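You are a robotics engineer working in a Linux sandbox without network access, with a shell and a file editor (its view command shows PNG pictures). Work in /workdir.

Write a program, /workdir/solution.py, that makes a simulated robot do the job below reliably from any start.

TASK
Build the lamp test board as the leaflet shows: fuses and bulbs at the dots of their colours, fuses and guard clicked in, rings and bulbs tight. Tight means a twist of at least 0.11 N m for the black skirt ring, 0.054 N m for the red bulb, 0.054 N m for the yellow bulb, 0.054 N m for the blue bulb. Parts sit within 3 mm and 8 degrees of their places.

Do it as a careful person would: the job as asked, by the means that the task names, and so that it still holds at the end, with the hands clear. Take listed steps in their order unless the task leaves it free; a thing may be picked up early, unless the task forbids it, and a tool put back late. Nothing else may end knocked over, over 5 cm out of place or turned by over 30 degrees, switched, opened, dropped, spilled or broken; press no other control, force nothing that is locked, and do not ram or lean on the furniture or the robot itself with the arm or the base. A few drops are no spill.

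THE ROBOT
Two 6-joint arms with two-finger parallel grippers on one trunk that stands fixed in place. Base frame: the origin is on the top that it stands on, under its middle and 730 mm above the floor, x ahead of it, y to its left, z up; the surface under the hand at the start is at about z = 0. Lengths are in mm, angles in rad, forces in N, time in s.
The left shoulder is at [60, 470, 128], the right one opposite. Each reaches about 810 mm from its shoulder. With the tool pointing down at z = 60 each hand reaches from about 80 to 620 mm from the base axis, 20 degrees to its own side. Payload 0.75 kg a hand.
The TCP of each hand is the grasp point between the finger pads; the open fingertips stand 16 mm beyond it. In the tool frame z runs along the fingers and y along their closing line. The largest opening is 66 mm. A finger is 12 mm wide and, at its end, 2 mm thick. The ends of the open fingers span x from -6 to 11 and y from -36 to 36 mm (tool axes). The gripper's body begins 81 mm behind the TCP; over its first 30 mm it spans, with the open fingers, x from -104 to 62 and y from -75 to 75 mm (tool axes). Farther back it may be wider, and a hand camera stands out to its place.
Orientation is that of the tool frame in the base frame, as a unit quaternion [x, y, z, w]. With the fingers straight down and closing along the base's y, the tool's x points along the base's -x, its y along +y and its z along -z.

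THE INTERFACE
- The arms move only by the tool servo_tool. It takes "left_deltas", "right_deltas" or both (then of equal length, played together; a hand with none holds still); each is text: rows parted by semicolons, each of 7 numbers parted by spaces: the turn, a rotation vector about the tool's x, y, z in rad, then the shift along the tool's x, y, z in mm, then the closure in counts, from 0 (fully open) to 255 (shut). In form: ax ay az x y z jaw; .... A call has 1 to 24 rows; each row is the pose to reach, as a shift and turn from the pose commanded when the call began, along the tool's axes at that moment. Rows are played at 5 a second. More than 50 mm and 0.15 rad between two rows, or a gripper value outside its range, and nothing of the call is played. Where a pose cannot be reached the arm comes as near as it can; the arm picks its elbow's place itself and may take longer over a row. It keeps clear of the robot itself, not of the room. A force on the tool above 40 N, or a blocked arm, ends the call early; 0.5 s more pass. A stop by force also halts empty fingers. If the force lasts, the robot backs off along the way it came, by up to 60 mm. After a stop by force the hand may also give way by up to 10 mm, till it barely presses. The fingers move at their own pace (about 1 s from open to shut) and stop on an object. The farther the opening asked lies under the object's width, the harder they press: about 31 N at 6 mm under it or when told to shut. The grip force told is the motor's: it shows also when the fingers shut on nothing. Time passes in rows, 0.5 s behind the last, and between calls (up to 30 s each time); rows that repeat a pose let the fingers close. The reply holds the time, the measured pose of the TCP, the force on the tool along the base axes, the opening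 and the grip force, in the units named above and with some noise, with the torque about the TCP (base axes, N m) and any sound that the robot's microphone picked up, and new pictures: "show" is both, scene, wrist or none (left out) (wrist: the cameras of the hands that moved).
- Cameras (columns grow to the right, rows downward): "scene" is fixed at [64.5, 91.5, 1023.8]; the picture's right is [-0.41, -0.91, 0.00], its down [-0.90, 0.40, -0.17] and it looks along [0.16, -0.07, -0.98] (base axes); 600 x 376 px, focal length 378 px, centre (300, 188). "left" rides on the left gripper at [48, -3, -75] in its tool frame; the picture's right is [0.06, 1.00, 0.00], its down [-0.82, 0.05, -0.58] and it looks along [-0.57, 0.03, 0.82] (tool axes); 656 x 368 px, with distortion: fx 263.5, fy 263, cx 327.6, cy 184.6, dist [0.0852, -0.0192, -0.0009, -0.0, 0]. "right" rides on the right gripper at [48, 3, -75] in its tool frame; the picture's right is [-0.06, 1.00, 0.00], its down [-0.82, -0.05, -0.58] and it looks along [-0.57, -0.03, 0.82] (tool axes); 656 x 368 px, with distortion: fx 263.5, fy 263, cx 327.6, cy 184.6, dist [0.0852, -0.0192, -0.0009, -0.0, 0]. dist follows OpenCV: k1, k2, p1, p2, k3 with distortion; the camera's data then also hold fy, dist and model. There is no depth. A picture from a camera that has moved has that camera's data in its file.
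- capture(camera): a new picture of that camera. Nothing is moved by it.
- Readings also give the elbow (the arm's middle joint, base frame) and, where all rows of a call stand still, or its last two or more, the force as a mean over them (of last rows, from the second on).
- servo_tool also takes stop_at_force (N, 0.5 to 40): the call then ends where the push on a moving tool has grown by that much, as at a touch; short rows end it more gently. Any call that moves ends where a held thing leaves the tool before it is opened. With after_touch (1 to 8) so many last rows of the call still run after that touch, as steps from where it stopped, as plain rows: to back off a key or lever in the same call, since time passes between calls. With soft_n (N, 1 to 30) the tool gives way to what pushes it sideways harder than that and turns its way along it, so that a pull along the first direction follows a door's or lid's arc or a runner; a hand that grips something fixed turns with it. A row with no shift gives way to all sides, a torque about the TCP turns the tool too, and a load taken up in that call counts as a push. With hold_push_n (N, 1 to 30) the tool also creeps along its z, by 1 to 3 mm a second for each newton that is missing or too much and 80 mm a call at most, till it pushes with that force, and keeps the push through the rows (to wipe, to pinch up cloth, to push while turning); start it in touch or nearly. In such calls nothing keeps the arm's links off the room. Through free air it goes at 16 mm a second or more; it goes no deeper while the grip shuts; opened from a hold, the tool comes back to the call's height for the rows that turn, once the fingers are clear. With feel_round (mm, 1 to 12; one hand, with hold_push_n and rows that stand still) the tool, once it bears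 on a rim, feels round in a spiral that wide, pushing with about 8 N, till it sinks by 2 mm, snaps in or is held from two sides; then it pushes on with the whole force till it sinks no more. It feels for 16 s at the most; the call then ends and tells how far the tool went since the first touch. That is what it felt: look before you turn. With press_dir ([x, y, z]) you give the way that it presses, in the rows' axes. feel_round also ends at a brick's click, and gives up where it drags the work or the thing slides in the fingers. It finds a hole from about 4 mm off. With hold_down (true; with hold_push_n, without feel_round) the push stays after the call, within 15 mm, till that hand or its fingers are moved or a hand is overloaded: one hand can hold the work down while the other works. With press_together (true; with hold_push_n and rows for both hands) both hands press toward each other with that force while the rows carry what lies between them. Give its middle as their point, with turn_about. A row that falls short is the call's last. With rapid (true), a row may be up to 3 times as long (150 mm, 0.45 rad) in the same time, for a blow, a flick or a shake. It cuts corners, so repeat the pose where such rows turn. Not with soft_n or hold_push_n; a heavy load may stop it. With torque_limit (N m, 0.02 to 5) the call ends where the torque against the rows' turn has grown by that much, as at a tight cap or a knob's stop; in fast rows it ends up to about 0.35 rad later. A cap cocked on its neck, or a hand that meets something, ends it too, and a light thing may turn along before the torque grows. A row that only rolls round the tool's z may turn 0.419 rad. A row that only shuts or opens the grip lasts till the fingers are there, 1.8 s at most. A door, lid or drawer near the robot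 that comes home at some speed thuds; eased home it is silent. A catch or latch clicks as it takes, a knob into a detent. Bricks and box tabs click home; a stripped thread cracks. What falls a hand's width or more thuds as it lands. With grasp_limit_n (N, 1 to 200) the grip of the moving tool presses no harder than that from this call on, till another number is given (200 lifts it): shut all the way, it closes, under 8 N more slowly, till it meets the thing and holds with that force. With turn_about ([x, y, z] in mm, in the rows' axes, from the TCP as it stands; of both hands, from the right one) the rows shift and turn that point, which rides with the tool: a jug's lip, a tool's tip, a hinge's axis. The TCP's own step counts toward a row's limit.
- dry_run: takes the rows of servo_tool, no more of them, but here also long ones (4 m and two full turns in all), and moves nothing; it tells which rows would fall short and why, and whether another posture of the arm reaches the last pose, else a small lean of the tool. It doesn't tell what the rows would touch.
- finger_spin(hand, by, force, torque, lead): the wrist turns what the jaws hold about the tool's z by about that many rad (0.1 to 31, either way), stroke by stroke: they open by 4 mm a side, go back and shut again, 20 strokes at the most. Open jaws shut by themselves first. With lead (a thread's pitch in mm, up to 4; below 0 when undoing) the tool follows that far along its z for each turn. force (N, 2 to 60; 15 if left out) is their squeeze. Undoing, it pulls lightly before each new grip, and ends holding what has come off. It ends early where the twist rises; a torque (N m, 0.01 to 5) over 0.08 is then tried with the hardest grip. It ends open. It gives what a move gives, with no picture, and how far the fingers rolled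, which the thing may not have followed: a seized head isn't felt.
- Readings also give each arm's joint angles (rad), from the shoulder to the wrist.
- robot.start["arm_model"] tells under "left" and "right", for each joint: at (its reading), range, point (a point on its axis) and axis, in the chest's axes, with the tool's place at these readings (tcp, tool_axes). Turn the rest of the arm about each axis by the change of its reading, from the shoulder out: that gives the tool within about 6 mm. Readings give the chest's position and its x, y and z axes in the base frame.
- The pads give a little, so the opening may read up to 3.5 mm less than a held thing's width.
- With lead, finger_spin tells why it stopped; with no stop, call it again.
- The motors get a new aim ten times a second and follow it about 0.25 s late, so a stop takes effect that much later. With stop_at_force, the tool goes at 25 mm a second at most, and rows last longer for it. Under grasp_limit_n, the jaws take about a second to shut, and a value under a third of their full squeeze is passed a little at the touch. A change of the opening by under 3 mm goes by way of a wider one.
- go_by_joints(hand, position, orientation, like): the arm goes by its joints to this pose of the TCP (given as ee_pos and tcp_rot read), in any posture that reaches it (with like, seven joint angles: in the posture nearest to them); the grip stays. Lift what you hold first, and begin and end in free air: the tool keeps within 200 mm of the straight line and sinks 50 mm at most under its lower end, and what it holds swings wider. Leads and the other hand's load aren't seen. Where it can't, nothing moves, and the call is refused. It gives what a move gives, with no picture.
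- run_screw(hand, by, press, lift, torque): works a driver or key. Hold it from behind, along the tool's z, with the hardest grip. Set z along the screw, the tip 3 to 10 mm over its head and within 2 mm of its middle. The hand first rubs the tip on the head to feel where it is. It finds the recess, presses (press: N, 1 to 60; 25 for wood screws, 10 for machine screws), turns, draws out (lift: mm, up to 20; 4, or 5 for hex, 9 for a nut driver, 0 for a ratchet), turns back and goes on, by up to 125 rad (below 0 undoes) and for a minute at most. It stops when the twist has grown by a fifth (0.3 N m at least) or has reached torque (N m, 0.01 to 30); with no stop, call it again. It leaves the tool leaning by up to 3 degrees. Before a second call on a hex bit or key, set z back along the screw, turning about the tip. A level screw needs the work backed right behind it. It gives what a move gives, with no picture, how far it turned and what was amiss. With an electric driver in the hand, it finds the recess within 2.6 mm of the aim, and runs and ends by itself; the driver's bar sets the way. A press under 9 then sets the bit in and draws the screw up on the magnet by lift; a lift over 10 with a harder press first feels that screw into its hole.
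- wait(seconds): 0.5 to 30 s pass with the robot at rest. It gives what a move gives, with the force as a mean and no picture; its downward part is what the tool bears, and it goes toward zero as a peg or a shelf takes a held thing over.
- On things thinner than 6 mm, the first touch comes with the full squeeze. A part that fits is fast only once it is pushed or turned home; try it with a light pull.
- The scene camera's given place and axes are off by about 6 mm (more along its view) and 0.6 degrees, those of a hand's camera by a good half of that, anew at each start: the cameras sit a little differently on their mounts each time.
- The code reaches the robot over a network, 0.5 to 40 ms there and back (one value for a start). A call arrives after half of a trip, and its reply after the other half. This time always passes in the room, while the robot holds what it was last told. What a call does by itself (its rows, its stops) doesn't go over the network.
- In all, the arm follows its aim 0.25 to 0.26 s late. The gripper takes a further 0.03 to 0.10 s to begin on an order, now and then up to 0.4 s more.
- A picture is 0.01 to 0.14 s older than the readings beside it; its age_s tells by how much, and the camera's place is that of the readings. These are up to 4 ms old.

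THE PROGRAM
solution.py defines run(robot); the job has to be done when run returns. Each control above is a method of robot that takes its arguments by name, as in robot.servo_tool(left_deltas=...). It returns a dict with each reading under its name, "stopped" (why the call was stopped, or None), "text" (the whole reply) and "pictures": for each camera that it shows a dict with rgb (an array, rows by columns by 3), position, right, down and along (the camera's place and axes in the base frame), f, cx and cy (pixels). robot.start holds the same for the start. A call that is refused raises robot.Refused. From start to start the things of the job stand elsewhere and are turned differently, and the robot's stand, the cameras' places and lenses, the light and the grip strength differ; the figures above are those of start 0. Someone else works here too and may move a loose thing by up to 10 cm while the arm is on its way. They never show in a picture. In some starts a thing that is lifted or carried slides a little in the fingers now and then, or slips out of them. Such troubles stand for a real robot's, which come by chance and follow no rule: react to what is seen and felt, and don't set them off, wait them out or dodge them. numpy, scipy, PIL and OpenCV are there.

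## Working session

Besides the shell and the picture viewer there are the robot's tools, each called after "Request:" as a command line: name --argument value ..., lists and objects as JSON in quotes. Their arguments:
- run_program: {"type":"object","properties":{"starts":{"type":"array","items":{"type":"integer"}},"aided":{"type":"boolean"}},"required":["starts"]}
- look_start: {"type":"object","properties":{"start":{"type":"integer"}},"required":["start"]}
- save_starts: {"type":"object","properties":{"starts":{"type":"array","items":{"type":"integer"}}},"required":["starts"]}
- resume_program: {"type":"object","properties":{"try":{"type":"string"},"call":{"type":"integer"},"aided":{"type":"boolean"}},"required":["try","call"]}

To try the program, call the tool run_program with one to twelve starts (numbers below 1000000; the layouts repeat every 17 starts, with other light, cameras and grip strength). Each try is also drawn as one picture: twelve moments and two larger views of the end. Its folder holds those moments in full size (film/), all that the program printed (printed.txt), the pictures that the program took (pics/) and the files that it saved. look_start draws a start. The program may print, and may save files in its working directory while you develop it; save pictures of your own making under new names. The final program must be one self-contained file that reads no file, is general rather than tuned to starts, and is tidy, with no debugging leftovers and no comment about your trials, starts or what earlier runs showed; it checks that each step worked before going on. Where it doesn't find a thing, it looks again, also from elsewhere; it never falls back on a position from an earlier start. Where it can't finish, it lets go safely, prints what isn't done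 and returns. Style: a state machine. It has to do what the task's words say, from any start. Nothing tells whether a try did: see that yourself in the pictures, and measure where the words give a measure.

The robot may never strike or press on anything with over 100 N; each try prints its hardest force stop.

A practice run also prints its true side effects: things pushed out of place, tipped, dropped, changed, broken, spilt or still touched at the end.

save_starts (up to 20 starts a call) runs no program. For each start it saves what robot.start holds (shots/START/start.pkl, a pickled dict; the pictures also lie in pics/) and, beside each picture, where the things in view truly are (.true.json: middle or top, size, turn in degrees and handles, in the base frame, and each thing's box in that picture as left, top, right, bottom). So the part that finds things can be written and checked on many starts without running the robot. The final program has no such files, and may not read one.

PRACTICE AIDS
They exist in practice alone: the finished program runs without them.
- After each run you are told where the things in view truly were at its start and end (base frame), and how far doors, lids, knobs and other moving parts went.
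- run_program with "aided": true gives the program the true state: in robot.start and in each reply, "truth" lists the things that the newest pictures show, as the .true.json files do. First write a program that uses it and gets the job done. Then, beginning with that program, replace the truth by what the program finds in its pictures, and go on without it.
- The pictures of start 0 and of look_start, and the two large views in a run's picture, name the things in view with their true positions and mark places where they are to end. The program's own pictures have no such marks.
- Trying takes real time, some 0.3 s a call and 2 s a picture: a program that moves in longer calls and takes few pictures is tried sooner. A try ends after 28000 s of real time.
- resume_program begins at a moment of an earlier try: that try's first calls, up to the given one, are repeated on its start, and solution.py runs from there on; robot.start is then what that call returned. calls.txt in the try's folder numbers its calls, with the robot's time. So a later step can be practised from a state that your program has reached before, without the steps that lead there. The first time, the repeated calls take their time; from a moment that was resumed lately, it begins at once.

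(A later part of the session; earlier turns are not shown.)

```bash
cd /workdir && cat src/b_view.py src/d_fingers.py src/e_board.py
```

```text
from a_geom import *

# ---------------------------------------------------------------- pictures

BRIGHT = np.array([1.0, 1.0, 1.0]) / 3 ** 0.5
ANY = np.zeros(3)


class View:
    """A picture, its lens, the pose of its camera and what is hidden in it."""

    def __init__(self, picture, q=None):
        self.q, self.cues = q, {}
        self.rgb = np.asarray(picture["rgb"], np.uint8)
        self.rows, self.columns = self.rgb.shape[:2]
        self.focal = np.array([picture["f"], picture.get("fy", picture["f"])], float)
        self.centre = np.array([picture["cx"], picture["cy"]], float) - 0.5
        self.dist = np.array(picture.get("dist", np.zeros(5)), float)
        axes = np.c_[picture["right"], picture["down"], picture["along"]]
        self.told = pose(Rotation.from_matrix(axes).as_matrix(), picture["position"])
        self.camera = self.told
        smooth = cv2.GaussianBlur(self.rgb.astype(np.float32), (0, 0), 0.6)
        self.tone = np.sqrt(smooth + 8.0)
        self.hue, self.saturation, self.value = cv2.split(cv2.cvtColor(smooth, cv2.COLOR_RGB2HSV))
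        self.hidden = np.zeros((self.rows, self.columns), np.uint8)

    def image_of(self, local):
        """Pixels of points given in the camera's axes."""
        depth = np.maximum(local[..., 2], 1.0)
        x = np.clip(local[..., 0] / depth, -1.7, 1.7)
        y = np.clip(local[..., 1] / depth, -1.1, 1.1)
        k1, k2, p1, p2, k3 = self.dist
        r2 = x * x + y * y
        scale = 1 + r2 * (k1 + r2 * (k2 + r2 * k3))
        u = x * scale + 2 * p1 * x * y + p2 * (r2 + 2 * x * x)
        v = y * scale + p1 * (r2 + 2 * y * y) + 2 * p2 * x * y
        return np.stack([u, v], -1) * self.focal + self.centre

    def project(self, points):
        return self.image_of(apply(inverse(self.camera), points))

    def local_rays(self, pixels):
        flat = ((np.asarray(pixels, float) - self.centre) / self.focal).reshape(-1, 1, 2)
        flat = cv2.undistortPoints(flat, np.eye(3), self.dist).reshape(-1, 2)
        return unit(np.c_[flat, np.ones(len(flat))]).reshape(np.shape(pixels)[:-1] + (3,))

    def rays(self, pixels):
        return self.local_rays(pixels) @ self.camera[:3, :3].T

    def on_level(self, pixels, height):
        """Where the pixels' rays meet the level plane at this height."""
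        rays, eye = self.rays(pixels), self.camera[:3, 3]
        return eye + rays * ((height - eye[2]) / np.minimum(rays[..., 2:], -0.02))

    def sample(self, image, pixels, how=cv2.INTER_LINEAR):
        flat = np.asarray(pixels, np.float32).reshape(-1, 2)
        count = len(flat)
        grid = np.resize(flat, (count // 1024 + 1, min(max(count, 1), 1024), 2))
        values = cv2.remap(image, grid, None, how, borderMode=cv2.BORDER_REPLICATE)
        values = values.reshape((-1,) + image.shape[2:])[:count]
        return values.reshape(np.shape(pixels)[:-1] + image.shape[2:])

    def shows(self, pixels, hidden=None):
        u, v = pixels[..., 0], pixels[..., 1]
        inside = (u > 2) & (v > 2) & (u < self.columns - 3) & (v < self.rows - 3)
        mask = self.hidden if hidden is None else hidden
        return inside & (self.sample(mask, pixels, cv2.INTER_NEAREST) == 0)

    def cover(self, mask, local, grow=2):
        """Marks the convex body with these corners (camera axes) in a mask."""
        if local[:, 2].max() < 5:
            return
        flat = (local[:, :2] / np.maximum(local[:, 2:], 2.0)).astype(np.float32)
        frame = np.float32([[-1.5, -0.9], [1.5, -0.9], [1.5, 0.9], [-1.5, 0.9]])
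        area, hull = cv2.intersectConvexConvex(cv2.convexHull(flat * 500), frame * 500)
        if area <= 0:
            return
        hull = hull.reshape(-1, 2) / 500
        share = np.linspace(0, 1, 8, endpoint=False)[None, :, None]
        rim = (hull[:, None] * (1 - share) + np.roll(hull, -1, 0)[:, None] * share).reshape(-1, 2)
        outline = np.round(self.image_of(np.c_[rim, np.ones(len(rim))])).astype(np.int32)
        cv2.fillPoly(mask, [outline], 1)
        if grow:
            cv2.polylines(mask, [outline], True, 1, 2 * grow)

    def hidden_with(self, bodies):
        """The mask of what is hidden, with these convex bodies added."""
        mask = self.hidden.copy()
        for body in bodies:
            self.cover(mask, apply(inverse(self.camera), body))
        return mask

    def painted(self, colour):
        """The pixels of a red, yellow or blue paint."""
        middle, span, least = {"red": (-4, 13, 0.35), "yellow": (52, 14, 0.4), "blue": (225, 25, 0.2)}[colour]
        return (np.abs(wrap(self.hue - middle, 360)) < span) & (self.saturation > least) & (self.value > 55)

    def wooden(self):
        return (np.abs(self.hue - 22) < 16) & (self.saturation > 0.27) & (self.value > 60)

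    def blobs(self, mask, least=12):
        count, labels, boxes, _ = cv2.connectedComponentsWithStats((mask & (self.hidden == 0)).astype(np.uint8))
        return [Blob(self, np.argwhere(labels[v:v + high, u:u + wide] == label)[:, ::-1] + (u, v))
                for label, (u, v, wide, high, area) in enumerate(boxes) if label and area >= least]


class Blob:
    """A connected patch of pixels."""

    def __init__(self, view, pixels):
        self.view, self.pixels, self.centre = view, pixels, pixels.mean(0)
        self.oval = len(pixels) / (4 * np.pi * np.sqrt(np.linalg.det(np.cov(pixels.T, bias=True) + np.eye(2) / 12)))

    def size_at(self, height):
        """The diameter of a level disc at this height that would look as large."""
        here, right, below = self.view.on_level(self.centre + [(0, 0), (1, 0), (0, 1)], height)
        return np.sqrt(4 / np.pi * len(self.pixels) * length(np.cross(right - here, below - here)))


class Edges:
    """Points on edges: place, direction, the side that is 'inside' and the colour change toward it."""

    def __init__(self, points, along, inward, change=ANY, weight=1.0):
        self.points = np.asarray(points, float).reshape(-1, 3)
        self.along = np.broadcast_to(along, self.points.shape)
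        self.inward = np.broadcast_to(inward, self.points.shape)
        self.change = np.broadcast_to(change, self.points.shape)
        self.weight = np.broadcast_to(weight, len(self.points))

    def fields(self):
        return self.points, self.along, self.inward, self.change, self.weight

    def __len__(self):
        return len(self.points)

    def __getitem__(self, keep):
        return Edges(*(field[keep] for field in self.fields()))

    def moved(self, T):
        R = T[:3, :3]
        return Edges(apply(T, self.points), self.along @ R.T, self.inward @ R.T, self.change, self.weight)


def joined(parts):
    return Edges(*(np.concatenate(field) for field in zip(*(part.fields() for part in parts))))


def line(a, b, inward, change=ANY, step=2.0, weight=1.0):
    a, b = np.asarray(a, float), np.asarray(b, float)
    count = max(1, round(length(b - a) / step))
    share = (np.arange(count)[:, None] + 0.5) / count
    return Edges(a + share * (b - a), unit(b - a), inward, change, weight)


def circle(centre, radius, change=ANY, count=32, weight=1.0, axes=(X, Y)):
    angle = (np.arange(count)[:, None] + 0.5) * 2 * np.pi / count
    out = np.cos(angle) * axes[0] + np.sin(angle) * axes[1]
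    along = np.cos(angle) * axes[1] - np.sin(angle) * axes[0]
    return Edges(np.asarray(centre, float) + radius * out, along, -out, change, weight)


def rectangle(centre, half_x, half_y, change=ANY, step=2.0, weight=1.0):
    centre = np.asarray(centre, float)
    sides = []
    for sign in (-1, 1):
        for u, v, a, b in ((X, Y, half_x, half_y), (Y, X, half_y, half_x)):
            middle = centre + sign * b * v
            sides.append(line(middle - (a - 0.7) * u, middle + (a - 0.7) * u, -sign * v, change, step, weight))
    return joined(sides)


def flanks(eye, a, b, radius, change=ANY, step=2.0, weight=1.0):
    """The two lines where a cylinder from a to b turns away from the eye."""
    a, b = np.asarray(a, float), np.asarray(b, float)
    axis = unit(b - a)
    toward = eye - a - axis * np.dot(eye - a, axis)
    cosine = min(radius / max(length(toward), 1e-6), 1.0)
    lines = []
    for sign in (-1, 1):
        out = cosine * unit(toward) + sign * np.sqrt(1 - cosine ** 2) * np.cross(axis, unit(toward))
        lines.append(line(a + radius * out, b + radius * out, -out, change, step, weight))
    return joined(lines)[:None if cosine < 0.9 else 0]


def ball_rim(eye, centre, radius, change=ANY, count=48):
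    toward = eye - np.asarray(centre, float)
    cosine = radius / length(toward)
    u = unit(np.cross(toward, [0.31, 0.57, 0.13]))
    v = np.cross(unit(toward), u)
    middle = centre + unit(toward) * radius * cosine
    return circle(middle, radius * np.sqrt(max(1 - cosine ** 2, 0.01)), change, count, axes=(u, v))


def facing(edges, eye, slack=0.0):
    """Which points of a circle lie on the side of their cylinder that is turned to the eye."""
    return (unit(eye - edges.points) * edges.inward).sum(1) < -slack


def box_rim(eye, low, high, change=ANY, step=2.0, creases=0.0):
    """The outline of a box as the eye sees it; with a weight for them, also the edges between its visible faces."""
    corners, edges = np.array([low, high], float), [line(0 * X, X, Y)[:0]]
    shown = np.array([eye < corners[0], eye > corners[1]])
    for axis, i, j in itertools.product(range(3), (0, 1), (0, 1)):
        u, v = (axis + 1) % 3, (axis + 2) % 3
        ends = corners.copy()
        ends[:, u], ends[:, v] = corners[i, u], corners[j, v]
        inward = unit(corners.mean(0) - ends.mean(0))
        if shown[i, u] != shown[j, v]:
            edges.append(line(*ends, inward, change, step))
        elif shown[i, u] and creases:
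            edges.append(line(*ends, unit(np.cross(ends[1] - ends[0], eye - ends[0])), ANY, step, creases))
    edges = joined(edges)
    return edges[np.abs((unit(eye - edges.points) * edges.along).sum(1)) < 0.93]


def beside(edges, eye, radius, bottom, top):
    """Those edge points that an upright cylinder round the origin does not hide."""
    points, sight = edges.points, eye - edges.points
    shares = np.clip((np.array([[bottom], [top]]) - points[:, 2]) / (sight[:, 2] + 1e-9), 0, 1)
    nearest = -(points * sight)[:, :2].sum(1) / ((sight[:, :2] ** 2).sum(1) + 1e-9)
    passing = points + sight * np.clip(nearest, shares.min(0), shares.max(0))[:, None]
    return edges[(np.hypot(passing[:, 0], passing[:, 1]) > radius) | (shares.max(0) == 0)]


class Match:
    """The steps of colour that a picture shows across a model's edges."""

    STEP = 0.5
    FAINT = 0.09

    def __init__(self, view, edges, local, reach, hidden=None):
        seen = edges.moved(local)
        pixels = view.image_of(seen.points)
        keep = view.shows(pixels, hidden) & (seen.points[:, 2] > 10)
        self.view, self.edges, self.pixels = view, edges[keep], pixels[keep]
        seen = seen[keep]
        along = unit(view.image_of(seen.points + 0.2 * seen.along) - self.pixels)
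        normal = np.c_[-along[:, 1], along[:, 0]]
        inward = view.image_of(seen.points + 0.2 * seen.inward) - self.pixels
        self.normal = normal * np.where((normal * inward).sum(1) < 0, -1, 1)[:, None]
        steps = np.arange(-reach - 1.5, reach + 1.6, self.STEP)
        path = self.pixels[:, None] + steps[None, :, None] * self.normal[:, None]
        tone = sum(view.sample(view.tone, path + side * along[:, None]) for side in (-1.2, 0, 1.2)) / 3
        light = tone ** 2
        rise = (light[:, 3:] - light[:, :-3]) / (3 * self.STEP)
        slope = self.measure(rise)
        strength = self.measure((tone[:, 3:] - tone[:, :-3]) / (3 * self.STEP))[:, 1:-1]
        before, here, after = slope[:, :-2], slope[:, 1:-1], slope[:, 2:]
        peak = (here >= before) & (here > after) & (strength > self.FAINT)
        peak &= view.shows(path[:, 2:-3], hidden)
        bend = np.minimum(before - 2 * here + after, -1e-6)
        self.offset = steps[2:-3] + self.STEP * (0.5 + np.clip(0.5 * (before - after) / bend, -0.5, 0.5))
        self.strength = np.where(peak, strength, 0.0)

    def __len__(self):
        return len(self.pixels)

    def measure(self, rise):
        """The rise in the colour that each edge expects, or in any colour."""
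        change = self.edges.change[:, None]
        return np.where(change.any(2), (rise * change).sum(2), np.linalg.norm(rise, axis=2))

    def across(self, local):
        """How far each model point has moved across its edge, in pixels."""
        pixels = self.view.image_of(apply(local, self.edges.points))
        return ((pixels - self.pixels) * self.normal).sum(1)

    def nearest(self, across, scale):
        """For each point the miss of the likeliest step, and how much it counts."""
        miss = self.offset - across[:, None]
        merit = self.strength / (self.strength + 0.5) / (1 + (miss / scale) ** 2)
        rows, best = np.arange(len(miss)), merit.argmax(1)
        miss, merit = miss[rows, best], merit[rows, best]
        return miss, merit / (1 + (miss / scale) ** 2) * self.edges.weight

    def best_slide(self, reach):
        """How far each point goes across its edge when the whole model slides to where it meets the most steps."""
        merit = self.strength ** 2 / (self.strength ** 2 + 0.3 ** 2) * self.edges.weight[:, None]
        merit = np.max([np.roll(merit, k, 1) * (1 - (k / 4.5) ** 2) for k in range(-3, 4)], 0)
        slides = np.array(list(itertools.product(np.arange(-reach, reach + 0.1), repeat=2)))
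        slides = slides[np.hypot(*slides.T) <= reach]
        across = slides @ self.normal.T
        columns = np.clip(((across + reach) / self.STEP + 1).astype(int), 0, merit.shape[1] - 1)
        return across[merit[np.arange(len(merit)), columns].sum(1).argmax()]

    def support(self, local):
        """The share of the model's edges that the picture confirms."""
        near = np.abs(self.offset - self.across(local)[:, None]) < 1.0
        strength = (self.strength * near).max(1)
        return float(np.average(np.minimum(strength / 0.25, 1.0), weights=self.edges.weight))


class Fit:
    """A model's pose in the camera's axes, moved till its edges lie on those of the picture.

    place(values) gives that pose; spread tells how far each value is expected to be from zero.
    """

    def __init__(self, view, edges_for, place, spread, reaches=(8, 4, 2.5), hidden=None, start=None):
        spread = np.asarray(spread, float)
        values = np.zeros(len(spread)) if start is None else np.array(start, float)
        nudges = np.diag(np.minimum(spread, 1.0) * 1e-3)
        self.support, self.count, self.share = 0.0, 0, 0.0
        self.information = np.zeros((len(spread),) * 2)
        for reach in reaches:
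            local = place(values)
            edges = edges_for(inverse(local)[:3, 3])
            match = Match(view, edges, local, reach, hidden)
            if len(match) < 8:
                break
            slopes = np.stack([match.across(place(values + d)) / d.sum() for d in nudges], 1)
            origin = values
            if reach > 4:
                weighted = 0.3 * slopes.T * match.edges.weight
                values = values + np.linalg.solve(weighted @ slopes + np.diag(spread ** -2),
                                                  weighted @ match.best_slide(reach))
            for scale in np.geomspace(min(0.6 * reach, 2 + 0.1 * reach), np.clip(0.15 * reach, 0.6, 1.5), 6):
                miss, weight = match.nearest(slopes @ (values - origin), scale)
                self.information = 2.0 * (slopes.T * weight) @ slopes
                pull = 2.0 * slopes.T @ (weight * miss) - values / spread ** 2
                values = values + np.linalg.solve(self.information + np.diag(spread ** -2), pull)
        else:
            self.support = match.support(place(values))
            self.count, self.share = len(match), len(match) / len(edges)
        self.match, self.values, self.local = match, values, place(values)
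        self.covariance = np.linalg.inv(self.information + np.diag(spread ** -2))
from c_arm import *

# ---------------------------------------------------------------- the fingers in their own camera

# Corners of a finger in the tool's axes; y counts from its inner face.
TIP_NEAR, TIP_FAR, TIP_OUTER = (8.4, 0, 15.3), (-1.15, 0, 15.3), (8.63, 1.97, 15.3)
ROOT_FAR, MIDDLE_OUTER = (-19.2, 5.07, -35), (13.85, 13.08, -10)
FINGER_BODIES = (
    np.array([TIP_NEAR, TIP_FAR, TIP_OUTER, (-1.2, 2, 15.3), (-32, 8.6, -70), (-32, 26, -70), (18.5, 23, -32),
              (19, 5, -38), (20, 26, -66), (20, 7, -66)]),
    np.array([(x, y, z) for y in (5.2, 24.5) for x, z in ((19, -38), (26.5, -45), (30, -50), (32, -55), (32, -60),
                                                          (28, -66), (0, -80))]),
)


def on_fingers(points, width):
    return [(np.asarray(points, float) + Y * width / 2) * [1, side, 1] for side in (-1, 1)]


def finger_edges(width):
    darker = -unit([1, 0.6, 0.2])
    edges = []
    for side, (near, far, outer, root, middle) in zip(
            (-1, 1), on_fingers([TIP_NEAR, TIP_FAR, TIP_OUTER, ROOT_FAR, MIDDLE_OUTER], width)):
        edges += [line(near, far, side * Y, darker, 1.0)[1:-1], line(far, root, side * Y, darker)[1:],
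                  line(outer, middle, -X, darker, 1.5)[1:]]
    return joined(edges)


def hide_fingers(view, mount, width, grow=2):
    for body in FINGER_BODIES:
        for corners in on_fingers(body, width):
            view.cover(view.hidden, apply(inverse(mount), corners), grow)


def fit_fingers(view, mount, width):
    """Fits the outline of the fingers; the values are the camera's step from this mount."""
    edges = finger_edges(width)
    spread = [5, 5, 7, 0.007, 0.007, 0.007]

    def place(values):
        return inverse(mount @ step_pose(values))

    starts = [np.r_[x, y, z, 0, 0, 0] for x in (-3, 3) for y in (-3, 3) for z in (-5, 5)]
    fits = [Fit(view, lambda eye: edges, place, spread, (20, 12, 6, 2.5), start=start) for start in starts]
    return max(fits, key=lambda fit: fit.support)
from d_fingers import *

# ---------------------------------------------------------------- the wooden base

# The base's axes: x from the red dot to the blue one, y from the fuses to the lamps, z up from the table.
COLOURS = ("red", "yellow", "blue")
BOARD_HALF, BOARD_TOP = (150.0, 65.0), 18.0
BLOCK_HALF, BLOCK_TOP = (73.6, 9.9), 22.7
LAMP_STEP, LAMP_Y, DOT_Y = 95.0, 24.0, -8.0
FUSE_STEP, FUSE_Y = 50.0, -42.0
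ON_WOOD = {"red": unit([0.1, -1, -0.3]), "yellow": unit([0.3, 0.8, -0.6]), "blue": unit([-0.8, 0, 0.8])}
ON_BLACK = {"red": X, "yellow": unit([1, 0.8, 0]), "blue": unit([0, 0.4, 1])}


def lamp_dot(index):
    return np.array([(index - 1) * LAMP_STEP, DOT_Y, BOARD_TOP + 0.1])


def fuse_dot(index):
    return np.array([(index - 1) * FUSE_STEP, FUSE_Y, BLOCK_TOP + 0.1])


BOARD_EDGES = joined([rectangle([0, -0.3, BOARD_TOP], 149.05, 64.35, unit([0.5, 1, 0]), 4.0, 0.4)]
                     + [circle(lamp_dot(i), 5.94, ON_WOOD[colour], 24) for i, colour in enumerate(COLOURS)])
FUSE_DOT_EDGES = joined([circle(fuse_dot(i), 4.06, ON_BLACK[colour], 16) for i, colour in enumerate(COLOURS)])
BLOCK_EDGES = rectangle([0, FUSE_Y, BLOCK_TOP], *BLOCK_HALF, -BRIGHT, 3.0, 0.7)


def board_edges(eye):
    far_side = ((eye - BLOCK_EDGES.points) * BLOCK_EDGES.inward).sum(1) > -8
    return joined([BOARD_EDGES, FUSE_DOT_EDGES, BLOCK_EDGES[far_side]])


def fit_board(view, board, spread, reaches, hidden=None, pivot=(0, 0, BOARD_TOP)):
    """Fits the base near this pose; the values are a step about the pivot, in the base's axes."""
    local, back = inverse(view.camera) @ board @ shift(*pivot), inverse(shift(*pivot))
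    return Fit(view, board_edges, lambda values: local @ step_pose(values) @ back, spread, reaches, hidden)


def find_board(view, hidden_for=lambda board: None):
    """Searches a picture for the base by pairs of its dots; gives the best fit or None."""
    dots = [(i, view.on_level(blob.centre, BOARD_TOP + 2))
            for i, colour in enumerate(COLOURS) for blob in view.blobs(view.painted(colour))
            if blob.oval > 0.93 and 5 < blob.size_at(BOARD_TOP) < 17]
    best = None
    for (i, first), (j, second) in itertools.combinations(dots, 2):
        for dot in (lamp_dot, fuse_dot):
            if i == j or not 0.78 < length(second - first) / length(dot(j) - dot(i)) < 1.25:
                continue
            middle, eye = (first + second) / 2, view.camera[:3, 3]
            middle = eye + (middle - eye) * length(dot(j) - dot(i)) / length(second - first)
            pivot = (dot(i) + dot(j)) / 2
            board = shift(*middle) @ spin(heading(second - first)) @ shift(*-pivot)
            fit = fit_board(view, board, [8, 8, 15, 0.08, 0.08, 0.05], (12, 8, 4, 2.5), hidden_for(board), pivot)
            if fit.support > 0.65 and fit.share > 0.3 and (best is None or fit.support > best.support):
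                best = fit
            if best is not None and best.support > 0.85:
                return best
    return best


class Sighting:
    """The base as one hand's camera saw it, with the arm's motor angles."""

    SPREAD = np.array([20, 20, 20, 0.1, 0.1, 0.1])
    UNMODELLED = np.array([0.3, 0.3, 0.3, 0.002, 0.002, 0.002])

    def __init__(self, arm, view, fit):
        fit = Fit(view, board_edges, lambda values, local=fit.local: local @ step_pose(values), self.SPREAD, (2.5,))
        self.arm, self.q, self.local = arm, view.q, fit.local
        self.weight = np.linalg.cholesky(np.linalg.inv(fit.covariance + np.diag(self.UNMODELLED ** 2))).T


def calibrate(arms, sightings, finger_fits):
    """Sets the joints' zero offsets and the cameras' mounts so that all sightings agree; gives the base's pose."""
    last = sightings[-1]
    guess = last.arm.camera_at(last.q) @ last.local
    finger_weights = [np.linalg.cholesky(np.linalg.inv(fit.covariance)).T for fit in finger_fits]

    def adopt(values):
        for arm, own in zip(arms, values[3:].reshape(2, 12)):
            arm.offsets, arm.mount = own[:6], arm.told_mount @ step_pose(own[6:])
        return shift(*values[:2], 0) @ spin(values[2])

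    def misses(values):
        board, found = adopt(values), []
        for own, fit, weight in zip(values[3:].reshape(2, 12), finger_fits, finger_weights):
            found += [own[:6] / 0.04, weight @ (own[6:] - fit.values)]
        for seen in sightings:
            found.append(seen.weight @ pose_step(inverse(seen.arm.camera_at(seen.q) @ seen.local) @ board))
        return np.concatenate(found)

    start = np.concatenate([[*guess[:2, 3], heading(guess[:3, 0])]]
                           + [np.r_[arm.offsets, fit.values] for arm, fit in zip(arms, finger_fits)])
    start = least_squares(misses, start, x_scale="jac", max_nfev=8).x
    result = least_squares(misses, start, x_scale="jac", loss="cauchy", f_scale=3.0, max_nfev=12)
    #D log('calibration', len(sightings), np.sqrt(np.mean(result.fun ** 2)), np.abs(result.fun).max(), result.x[:3], *[np.r_[o[:6] * 1000, o[6:9], o[9:] * 1000].round(1) for o in result.x[3:].reshape(2, 12)])
    return adopt(result.x)
```

```bash
cd /workdir && cat src/f_room.py src/g_parts.py
```

```text
from e_board import *

# ---------------------------------------------------------------- what stands in the way

POLE_RADIUS = 20.0  # of the robot's mast, at the origin
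STAND_HALF = 560.0  # a wall may stand right beside the robot, so the elbows stay within its width
CLUTTER_TOP, CLUTTER_SLOPE = 35.0, 2.0  # unknown things: their height at the rim, and its rise inward


def box(half_x, half_y, bottom, top):
    return np.array(list(itertools.product((-half_x, half_x), (-half_y, half_y), (bottom, top))), float)


def lathe(*profile):
    """Corners of a round body from its (radius, height) pairs."""
    return np.vstack([circle(Z * height, radius * 1.01, count=16).points for radius, height in profile])


def hand_points(width):
    """Points on the outside of the gripper, in the tool's axes."""
    finger = [(x, y, z) for z, xs, ys in ((15.5, (-1, 8.5), (0, 2)), (7, (-4.5, 10), (1, 5.7)), (-2, (-7.5, 12), (2, 9.6)),
                                          (-15, (-12, 15), (3, 15)), (-32, (-18, 18), (5, 23)),
                                          (-55, (-27, 32), (7, 26))) for x in xs for y in ys]
    body = [(x, y, -81) for x in (-35, 0, 35) for y in (-75, -40, 0, 40, 75)]
    brackets = [(x, y, z) for x, z in ((-104, -81), (-70, -81), (65, -62), (80, -85)) for y in (-25, 25)]
    return np.vstack(on_fingers(finger, width) + [body, brackets])


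class Solids:
    """Upright prisms round sets of corners."""

    def __init__(self, bodies):
        angles = np.arange(16) * np.pi / 8
        turns = [np.radians(cv2.minAreaRect(body[:, :2].astype(np.float32))[2]) + angles for body in bodies]
        self.normals = np.array([[np.cos(a), np.sin(a)] for a in turns]).reshape(-1, 2, 16)
        self.extents = np.array([(body[:, :2] @ n).max(0) for body, n in zip(bodies, self.normals)]).reshape(-1, 1, 16)
        self.tops = np.array([body[:, 2].max() for body in bodies]).reshape(-1, 1)

    def clearance(self, points):
        aside = (points[:, :2] @ self.normals - self.extents).max(2)
        return float(np.maximum(aside, points[:, 2] - self.tops).min(initial=100.0))


class Room:
    """A map of the table: where it is bare, and where things stand that are no part of the job."""

    CELL, CORNER, CELLS = 4.0, np.array([-120.0, -720.0]), (200, 360)

    def __init__(self):
        cells = np.stack(np.meshgrid(*map(np.arange, self.CELLS), indexing="ij"), -1)
        self.places = np.dstack([self.CORNER + cells * self.CELL, np.zeros(self.CELLS)])
        self.depth = np.full(self.CELLS, -100.0)
        self.bare = np.zeros(self.CELLS)

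    def inset(self, mask):
        return cv2.distanceTransform(mask.astype(np.uint8), cv2.DIST_L2, 5) * self.CELL

    def chart(self, views, known_in):
        """Maps the table from pictures; known_in(view) masks the job's own things."""
        wood, other, seen = np.zeros((3,) + self.CELLS)
        for view in views:
            pixels = view.project(self.places)
            shown = view.shows(pixels) & (unit(view.camera[:3, 3] - self.places)[..., 2] > 0.45)
            open_to_view = shown & view.shows(pixels, known_in(view))
            wooden = view.sample(view.wooden().astype(np.uint8), pixels, cv2.INTER_NEAREST) > 0
            steepness = unit(view.camera[:3, 3] - self.places)[..., 2] ** 6
            wood += steepness * (open_to_view & wooden)
            other += steepness * (open_to_view & ~wooden)
            seen += shown
        free = cv2.morphologyEx(((seen > 0) & (wood >= 0.7 * other)).astype(np.uint8), cv2.MORPH_CLOSE, np.ones((2, 2)))
        _, labels, boxes, _ = cv2.connectedComponentsWithStats(free, connectivity=4)
        free = labels == 1 + boxes[1:, 4].argmax()
        self.depth = self.inset(~free) - self.inset(free)
        self.bare = self.inset(free & (wood >= 2 * other))

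    def at(self, layer, points):
        cells = np.clip(np.round((points[..., :2] - self.CORNER) / self.CELL), 0, np.array(self.CELLS) - 1).astype(int)
        return layer[cells[..., 0], cells[..., 1]]

    def clearance(self, points):
        """How far points keep from the unknown things and from the robot's mast."""
        depth, height = self.at(self.depth, points), points[:, 2]
        low = np.maximum(-depth, height - CLUTTER_TOP)
        leaning = (height - CLUTTER_SLOPE * np.minimum(depth, 150)) / np.hypot(1, CLUTTER_SLOPE)
        return float(min(low.min(), leaning.min(), np.hypot(points[:, 0], points[:, 1]).min() - POLE_RADIUS))


def arm_clearance(arm, q):
    """How far the arm's links keep from the robot's mast and from where a wall may stand."""
    tool, joints, _ = arm.chain.frames(q)
    crook = joints[0] + turn(Z * q[0] * arm.chain.sense) @ turn(Y * q[1]) @ (Z * arm.chain.upper[2])
    links = np.vstack([np.linspace(joints[2], joints[4], 8), np.linspace(joints[4], apply(tool, -81 * Z), 4)])
    return min(np.hypot(links[:, 0], links[:, 1]).min() - POLE_RADIUS - 40, STAND_HALF - abs(crook[1]) - 10)
from f_room import *

# ---------------------------------------------------------------- the parts


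class Kind:
    """A sort of part: its shape, its looks, how it is gripped and where it belongs. Its z is up once it is fitted."""

    period = np.pi  # it looks the same when turned by this much about z; None if it is round
    rests = ((np.eye(4), 1),)  # how it may lie on the table, and at how many headings to try each
    spread = np.array([5, 5, 1.2, 0.008, 0.008, 0.3])  # how far its pose may be from such a guess
    pitches = (0, 0.15, -0.15, 0.3, -0.3, 0.45, -0.45)  # by which the fingers may lean when they hold it
    thread = None  # its pitch, if it is screwed on
    clicks = False

    def symmetries(self):
        """The turns that leave the part as it is."""
        return [spin(angle) for angle in np.arange(0, 6.28, self.period or np.pi / 12)]

    def grip(self, angle=0.0, pitch=0.0, along=0.0):
        """The part's pose in the tool's axes."""
        return shift(0.5 if self.thread else 2.0, 0, self.depth) @ inverse(pointing_down(self.handle + along * X, angle, pitch))

    def grips(self):
        """The ways to hold the part, each with a cost."""
        return [(8 * pitch ** 2 + abs(pitch), self.grip(angle, pitch))
                for pitch in self.pitches for angle in np.arange(0, self.period or 0.1, np.pi / 12)]

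    def outlines(self, view, local):
        """Masks of the part's tell-tale patch in a picture, and of a band round it."""
        inner, outer = np.zeros((2, view.rows, view.columns), np.uint8)
        corners = apply(local, self.patch)
        view.cover(inner, corners, 0)
        view.cover(outer, corners, 2 + int(1000 / length(corners.mean(0))))
        return inner > 0, outer > inner

    def fit(self, view, guess, spread=None, reaches=(8, 4, 2.5), hidden=None, axes=np.eye(3)):
        """Fits the part near a pose; the fit's score tells from 0 to 1 how well the picture bears it out."""
        pivot = pose(axes, apply(guess, self.middle))
        local, back = inverse(view.camera) @ pivot, inverse(pivot) @ guess
        hidden, spread = view.hidden if hidden is None else hidden, self.spread if spread is None else spread
        fit = Fit(view, self.edges, lambda values: local @ step_pose(values) @ back, spread, reaches, hidden)
        fit.pose, fit.score = view.camera @ fit.local, 0.0
        if fit.support > 0.3 and abs(fit.values[2]) < 2.5 * spread[2] + 2:
            cue = self.cue_in(view)
            inner, outer = (cue[mask & (hidden == 0)] for mask in self.outlines(view, fit.local))
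            contrast = inner.sum() / max(len(inner), 1) - 0.5 * outer.sum() / max(len(outer), 1)
            fit.score = fit.support * float(np.clip(contrast / self.contrast, 0, 1))
        return fit

    def refit(self, view, guess, hidden):
        """Fits the part from near by, where it was seen from afar."""
        return max((self.fit(view, guess, None, reaches, hidden) for reaches in ((8, 4, 2.5), (20, 8, 4, 2.5))),
                   key=lambda fit: fit.score)

    def cue_in(self, view):
        if self.name not in view.cues:
            view.cues[self.name] = self.cue(view)
        return view.cues[self.name]

    def spots(self, view, rest, hidden):
        """Places, with a heading, where a picture shows a patch of the part's colour and size."""
        cell, height, eye = self.half[1] / 4, apply(rest, self.middle)[2], view.camera[:3, 3]
        steps = np.arange(-1.6, 1.6, cell / (eye[2] - height)) * (eye[2] - height)
        places = np.stack(np.meshgrid(eye[0] + steps, eye[1] + steps, [height], indexing="ij"), -1)[:, :, 0]
        pixels = view.project(places)
        shown = view.shows(pixels, hidden).astype(np.float32)
        cue = shown * view.sample(self.cue_in(view).astype(np.float32), pixels)
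        steps = np.arange(-1, 1.001, 1 / (self.half[0] // cell + 6)) * (self.half[0] // cell + 6) * cell
        offsets = np.stack(np.meshgrid(steps, steps, [0], indexing="ij"), -1)[:, :, 0]
        headings, scores = np.arange(0, np.pi, np.pi / 24 if self.half[0] > self.half[1] else np.pi), []
        for angle in headings:
            along, across = np.abs(offsets @ level(angle)), offsets @ level(angle + np.pi / 2)
            radius = np.hypot(np.maximum(along - self.half[0] + self.half[1], 0), across) / self.half[1]
            inner, outer = ((mask / mask.sum()).astype(np.float32) for mask in (radius < 1, abs(radius - 2) < 0.35))
            scores.append(cv2.filter2D(cue, -1, inner) / np.maximum(cv2.filter2D(shown, -1, inner), 0.8)
                          - cv2.filter2D(cue, -1, outer) / np.maximum(cv2.filter2D(shown, -1, outer), 0.1))
        score = np.max(scores, 0)
        peaks = np.argwhere((score > 0.3) & (score == cv2.dilate(score, np.ones((11, 11)))))
        found = []
        for i, j in sorted(peaks, key=lambda peak: -score[tuple(peak)]):
            if len(found) < 8 and all(length(places[i, j] - other) > self.half[0] for other, _ in found):
                found.append((places[i, j], headings[np.argmax([layer[i, j] for layer in scores])]))
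        return found

    def fit_any_way(self, view, rest, place, angle, tries, hidden=None):
        """The best of the fits that begin at several headings."""
        span = self.period if self.period and tilt(rest) < 0.1 else 2 * np.pi
        centred = shift(*-apply(rest, self.middle)) @ rest
        reach = np.clip(round(130 * self.half[1] / length(place - view.camera[:3, 3])), 6, 20)
        return max((self.fit(view, shift(*place) @ spin(angle + span * k / tries) @ centred, None, (reach, 4, 2.5), hidden)
                    for k in range(tries)), key=lambda fit: fit.score)

    def seek(self, view, hidden):
        """Fits of all that looks like this part in a picture."""
        fits = [self.fit_any_way(view, rest, place, angle, tries, hidden)
                for rest, tries in self.rests for place, angle in self.spots(view, rest, hidden)]
        return [fit for fit in fits if fit.score > 0.5 and fit.share > 0.5]


class Fuse(Kind):
    middle, half, contrast = 0 * Z, (7, 7), 0.65
    corners = lathe((5.1, -19), (5.1, 19))[:, ::-1]
    patch = lathe((4.6, -9), (4.6, 9))[:, ::-1]
    rests = ((shift(0, 0, 11), 6),)
    spread = np.array([5, 5, 5, 0.1, 0.1, 0.3])
    handle, depth, width = 0 * Z, 12.0, 10.0
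    seat_height, entry, clicks = 31.0, 5.0, True

    def __init__(self, colour):
        self.colour, self.name = colour, f"{colour} fuse"

    def symmetries(self):
        return [pose(turn(X * roll)) @ flip for roll in (0, 0.12, -0.12) for flip in super().symmetries()]

    def grips(self):
        return [(8 * pitch ** 2 + abs(pitch), self.grip(0, pitch)) for pitch in self.pitches]

    def cue(self, view):
        return view.painted(self.colour)

    def edges(self, eye):
        paint = {"red": unit([1, -0.8, -0.3]), "yellow": unit([0.4, 0.6, -1]), "blue": unit([-1, 0, 1])}[self.colour]
        edges = [flanks(eye, -8 * X, 8 * X, 4.7, paint, 1.5)]
        for end in (-1, 1):
            band, cap = (circle(end * x * X, radius, count=24, axes=(Y, Z)) for x, radius in ((9.3, 4.7), (18.85, 4.9)))
            band = band[facing(band, eye, 0.2)]
            edges += [Edges(band.points, band.along, -end * X, paint), cap[facing(cap, eye, 0.2) | (eye[0] * end > 25)],
                      flanks(eye, end * 10 * X, end * 18 * X, 4.97, ANY, 1.5)]
        return joined(edges)


class Guard(Kind):
    name = "clear guard"
    middle, half, contrast = 11 * Z, (77, 14), 0.5
    corners = patch = np.vstack([box(x, 13, 0, 21.5) for x in (77, 46, 15)])
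    handle, depth, width = 14 * Z, 8.0, 26.0
    seat_height, entry, clicks = 18.5, 15.0, True

    def grips(self):
        return [(8 * pitch ** 2 + abs(pitch) + abs(along) / 40, self.grip(0, pitch, along))
                for pitch in self.pitches for along in (0, 20, -20, 40, -40)]

    def cue(self, view):
        warmth = (view.tone[..., 1] ** 2 - view.tone[..., 2] ** 2) / (view.value + 10)
        wooden = (view.wooden() & (view.hidden == 0)).astype(np.float32)
        usual = cv2.blur(warmth * wooden, (161, 161)) / (cv2.blur(wooden, (161, 161)) + 1e-3)
        return (cv2.blur(warmth, (3, 3)) < 0.75 * usual) & (view.saturation > 0.17) & (np.abs(view.hue - 20) < 20)

    def edges(self, eye):
        return box_rim(eye, (-77, -13, 0), (77, 13, 20.7), unit([-0.2, -0.6, 1]), 2.0, 0.4)


class Foot(Kind):
    name = "cream foot"
    middle, half, contrast = 10 * Z, (22, 22), 0.65
    corners = patch = np.vstack([box(29, 20, 0, 7.5), lathe((17.8, 23.8))])
    rests = ((np.eye(4), 8),)
    handle, depth, width = 17 * Z, 10.0, 35.5
    seat_height, entry = 19.0, 7.0

    def cue(self, view):
        return (view.saturation < 0.33) & (view.value > 85) & ((np.abs(view.hue - 50) < 26) | (view.value > 240))

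    def edges(self, eye):
        plate = joined([box_rim(eye, (-28.87, -19.83, 0), (28.87, 19.83, 7.5), unit([0, 0.5, 1]))]
                       + [circle((x, 0, 7.5), 2.6, -BRIGHT, 14) for x in (-23.45, 23.45)])
        outer, inner = circle(Z * 23.5, 17.2, ANY, 48, 0.6), circle(Z * 23.3, 15.7, -BRIGHT, 48)
        collar = joined([outer, inner[facing(inner, eye)]])
        return joined([beside(plate, eye, 19, 0, 24), collar[np.abs(collar.points[:, 0]) > 6.5]])


class Shell(Kind):
    name = "brass shell"
    middle, half, contrast = 16 * Z, (14, 14), 0.6
    patch = lathe((14.2, 0), (14.2, 25))
    corners = np.vstack([patch, box(3, 17.7, 10, 15)])
    rests = ((np.eye(4), 6),)
    handle, depth, width = 21 * Z, 12.0, 28.5
    seat_height, entry = 27.0, 16.0

    def grips(self):
        """Best between the lugs, with one of them in sight."""
        return [(cost + 2 * (abs(grip[1, 1]) - 0.55) ** 2 + (abs(grip[1, 1]) > 0.8), grip) for cost, grip in super().grips()]

    def refit(self, view, guess, hidden):
        first = super().refit(view, guess, hidden)
        return max((self.fit(view, first.pose @ spin(angle), None, (4, 2.5), hidden) for angle in np.arange(-1.5, 1.6, 0.15)),
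                   key=lambda fit: fit.score)

    def cue(self, view):
        golden = (np.abs(view.hue - 47) < 17) & ((view.saturation > 0.35) | (view.value > 240))
        return golden | ((np.abs(view.hue - 30) < 14) & (view.saturation > 0.73))

    def edges(self, eye):
        foot = circle(Z * 0.8, 14.3, ANY, 40, 0.6)
        lugs = joined([box_rim(eye, (-2.9, low, 10), (2.9, high, 15), ANY, 1.0, 1.0)
                       for low, high in ((14, 17.7), (-17.7, -14))])
        return joined([circle(Z * 24.8, 14.2, ANY, 48), circle(Z * 24.8, 13.3, ANY, 48, 0.6),
                       flanks(eye, 2 * Z, 24 * Z, 14.2, weight=0.6), foot[facing(foot, eye, 0.1)],
                       beside(lugs, eye, 14.8, 0, 25)])


class Ring(Kind):
    name, period = "black ring", None
    middle, half, contrast = 16 * Z, (20, 20), 0.5
    corners = patch = lathe((22, 0), (21.2, 27))
    handle, depth, width = 19 * Z, 9.0, 42.5
    seat_height, entry, thread, tight = 33.0, 10.0, 2.5, 0.11

    def cue(self, view):
        return (view.saturation * view.value < 32) & (view.value < 135)

    def edges(self, eye):
        foot, far, near = (circle(Z * 2.5, 21.9, -BRIGHT, 48), circle(Z * 27.2, 20.9, -unit([1, 0.2, -0.3]), 64),
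                           circle(Z * 27.2, 20.9, ANY, 64))
        return joined([far[~facing(far, eye)], near[facing(near, eye)], circle(Z * 27.2, 16.8, ANY, 48),
                       flanks(eye, 2 * Z, 26 * Z, 21.3, -BRIGHT, weight=0.6), foot[facing(foot, eye, 0.1)]])


class Bulb(Kind):
    period = None
    middle, half, contrast = 50.5 * Z, (20, 20), 0.75
    patch = lathe(*((22.3 * np.cos(angle), 50.5 + 22.3 * np.sin(angle)) for angle in np.linspace(-1.3, 1.3, 7)))
    corners = np.vstack([patch, lathe((8, 0), (13.3, 6))])
    rests = ((shift(0, 0, 3), 1), (shift(0, 0, 12) @ pose(turn(Y * np.radians(78))), 12))
    spread = np.array([5, 5, 4, 0.02, 0.02, 0.3])
    handle, depth, width = middle, 8.0, 45.0
    pitches = Kind.pitches + (0.6, -0.6, 0.75, -0.75)
    seat_height, entry, thread, tight = 35.0, 11.0, 3.6, 0.054

    def __init__(self, colour):
        self.colour, self.name = colour, f"{colour} bulb"

    def cue(self, view):
        return view.painted(self.colour)

    def edges(self, eye):
        ball, band = ball_rim(eye, self.middle, 22.25, ANY, 64), circle(Z * 28, 14.3, ANY, 40)
        neck = joined([band[facing(band, eye, 0.15)], flanks(eye, 22 * Z, 28 * Z, 14.1, ANY, 1.0),
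                       flanks(eye, 7 * Z, 21 * Z, 12.9, ANY, 2.0, 0.5)])
        sight = unit(eye - neck.points)
        clear = np.linalg.norm(np.cross(self.middle - neck.points, sight), axis=1) > 23.5
        return joined([ball[ball.points[:, 2] > 40], neck[clear]])
```

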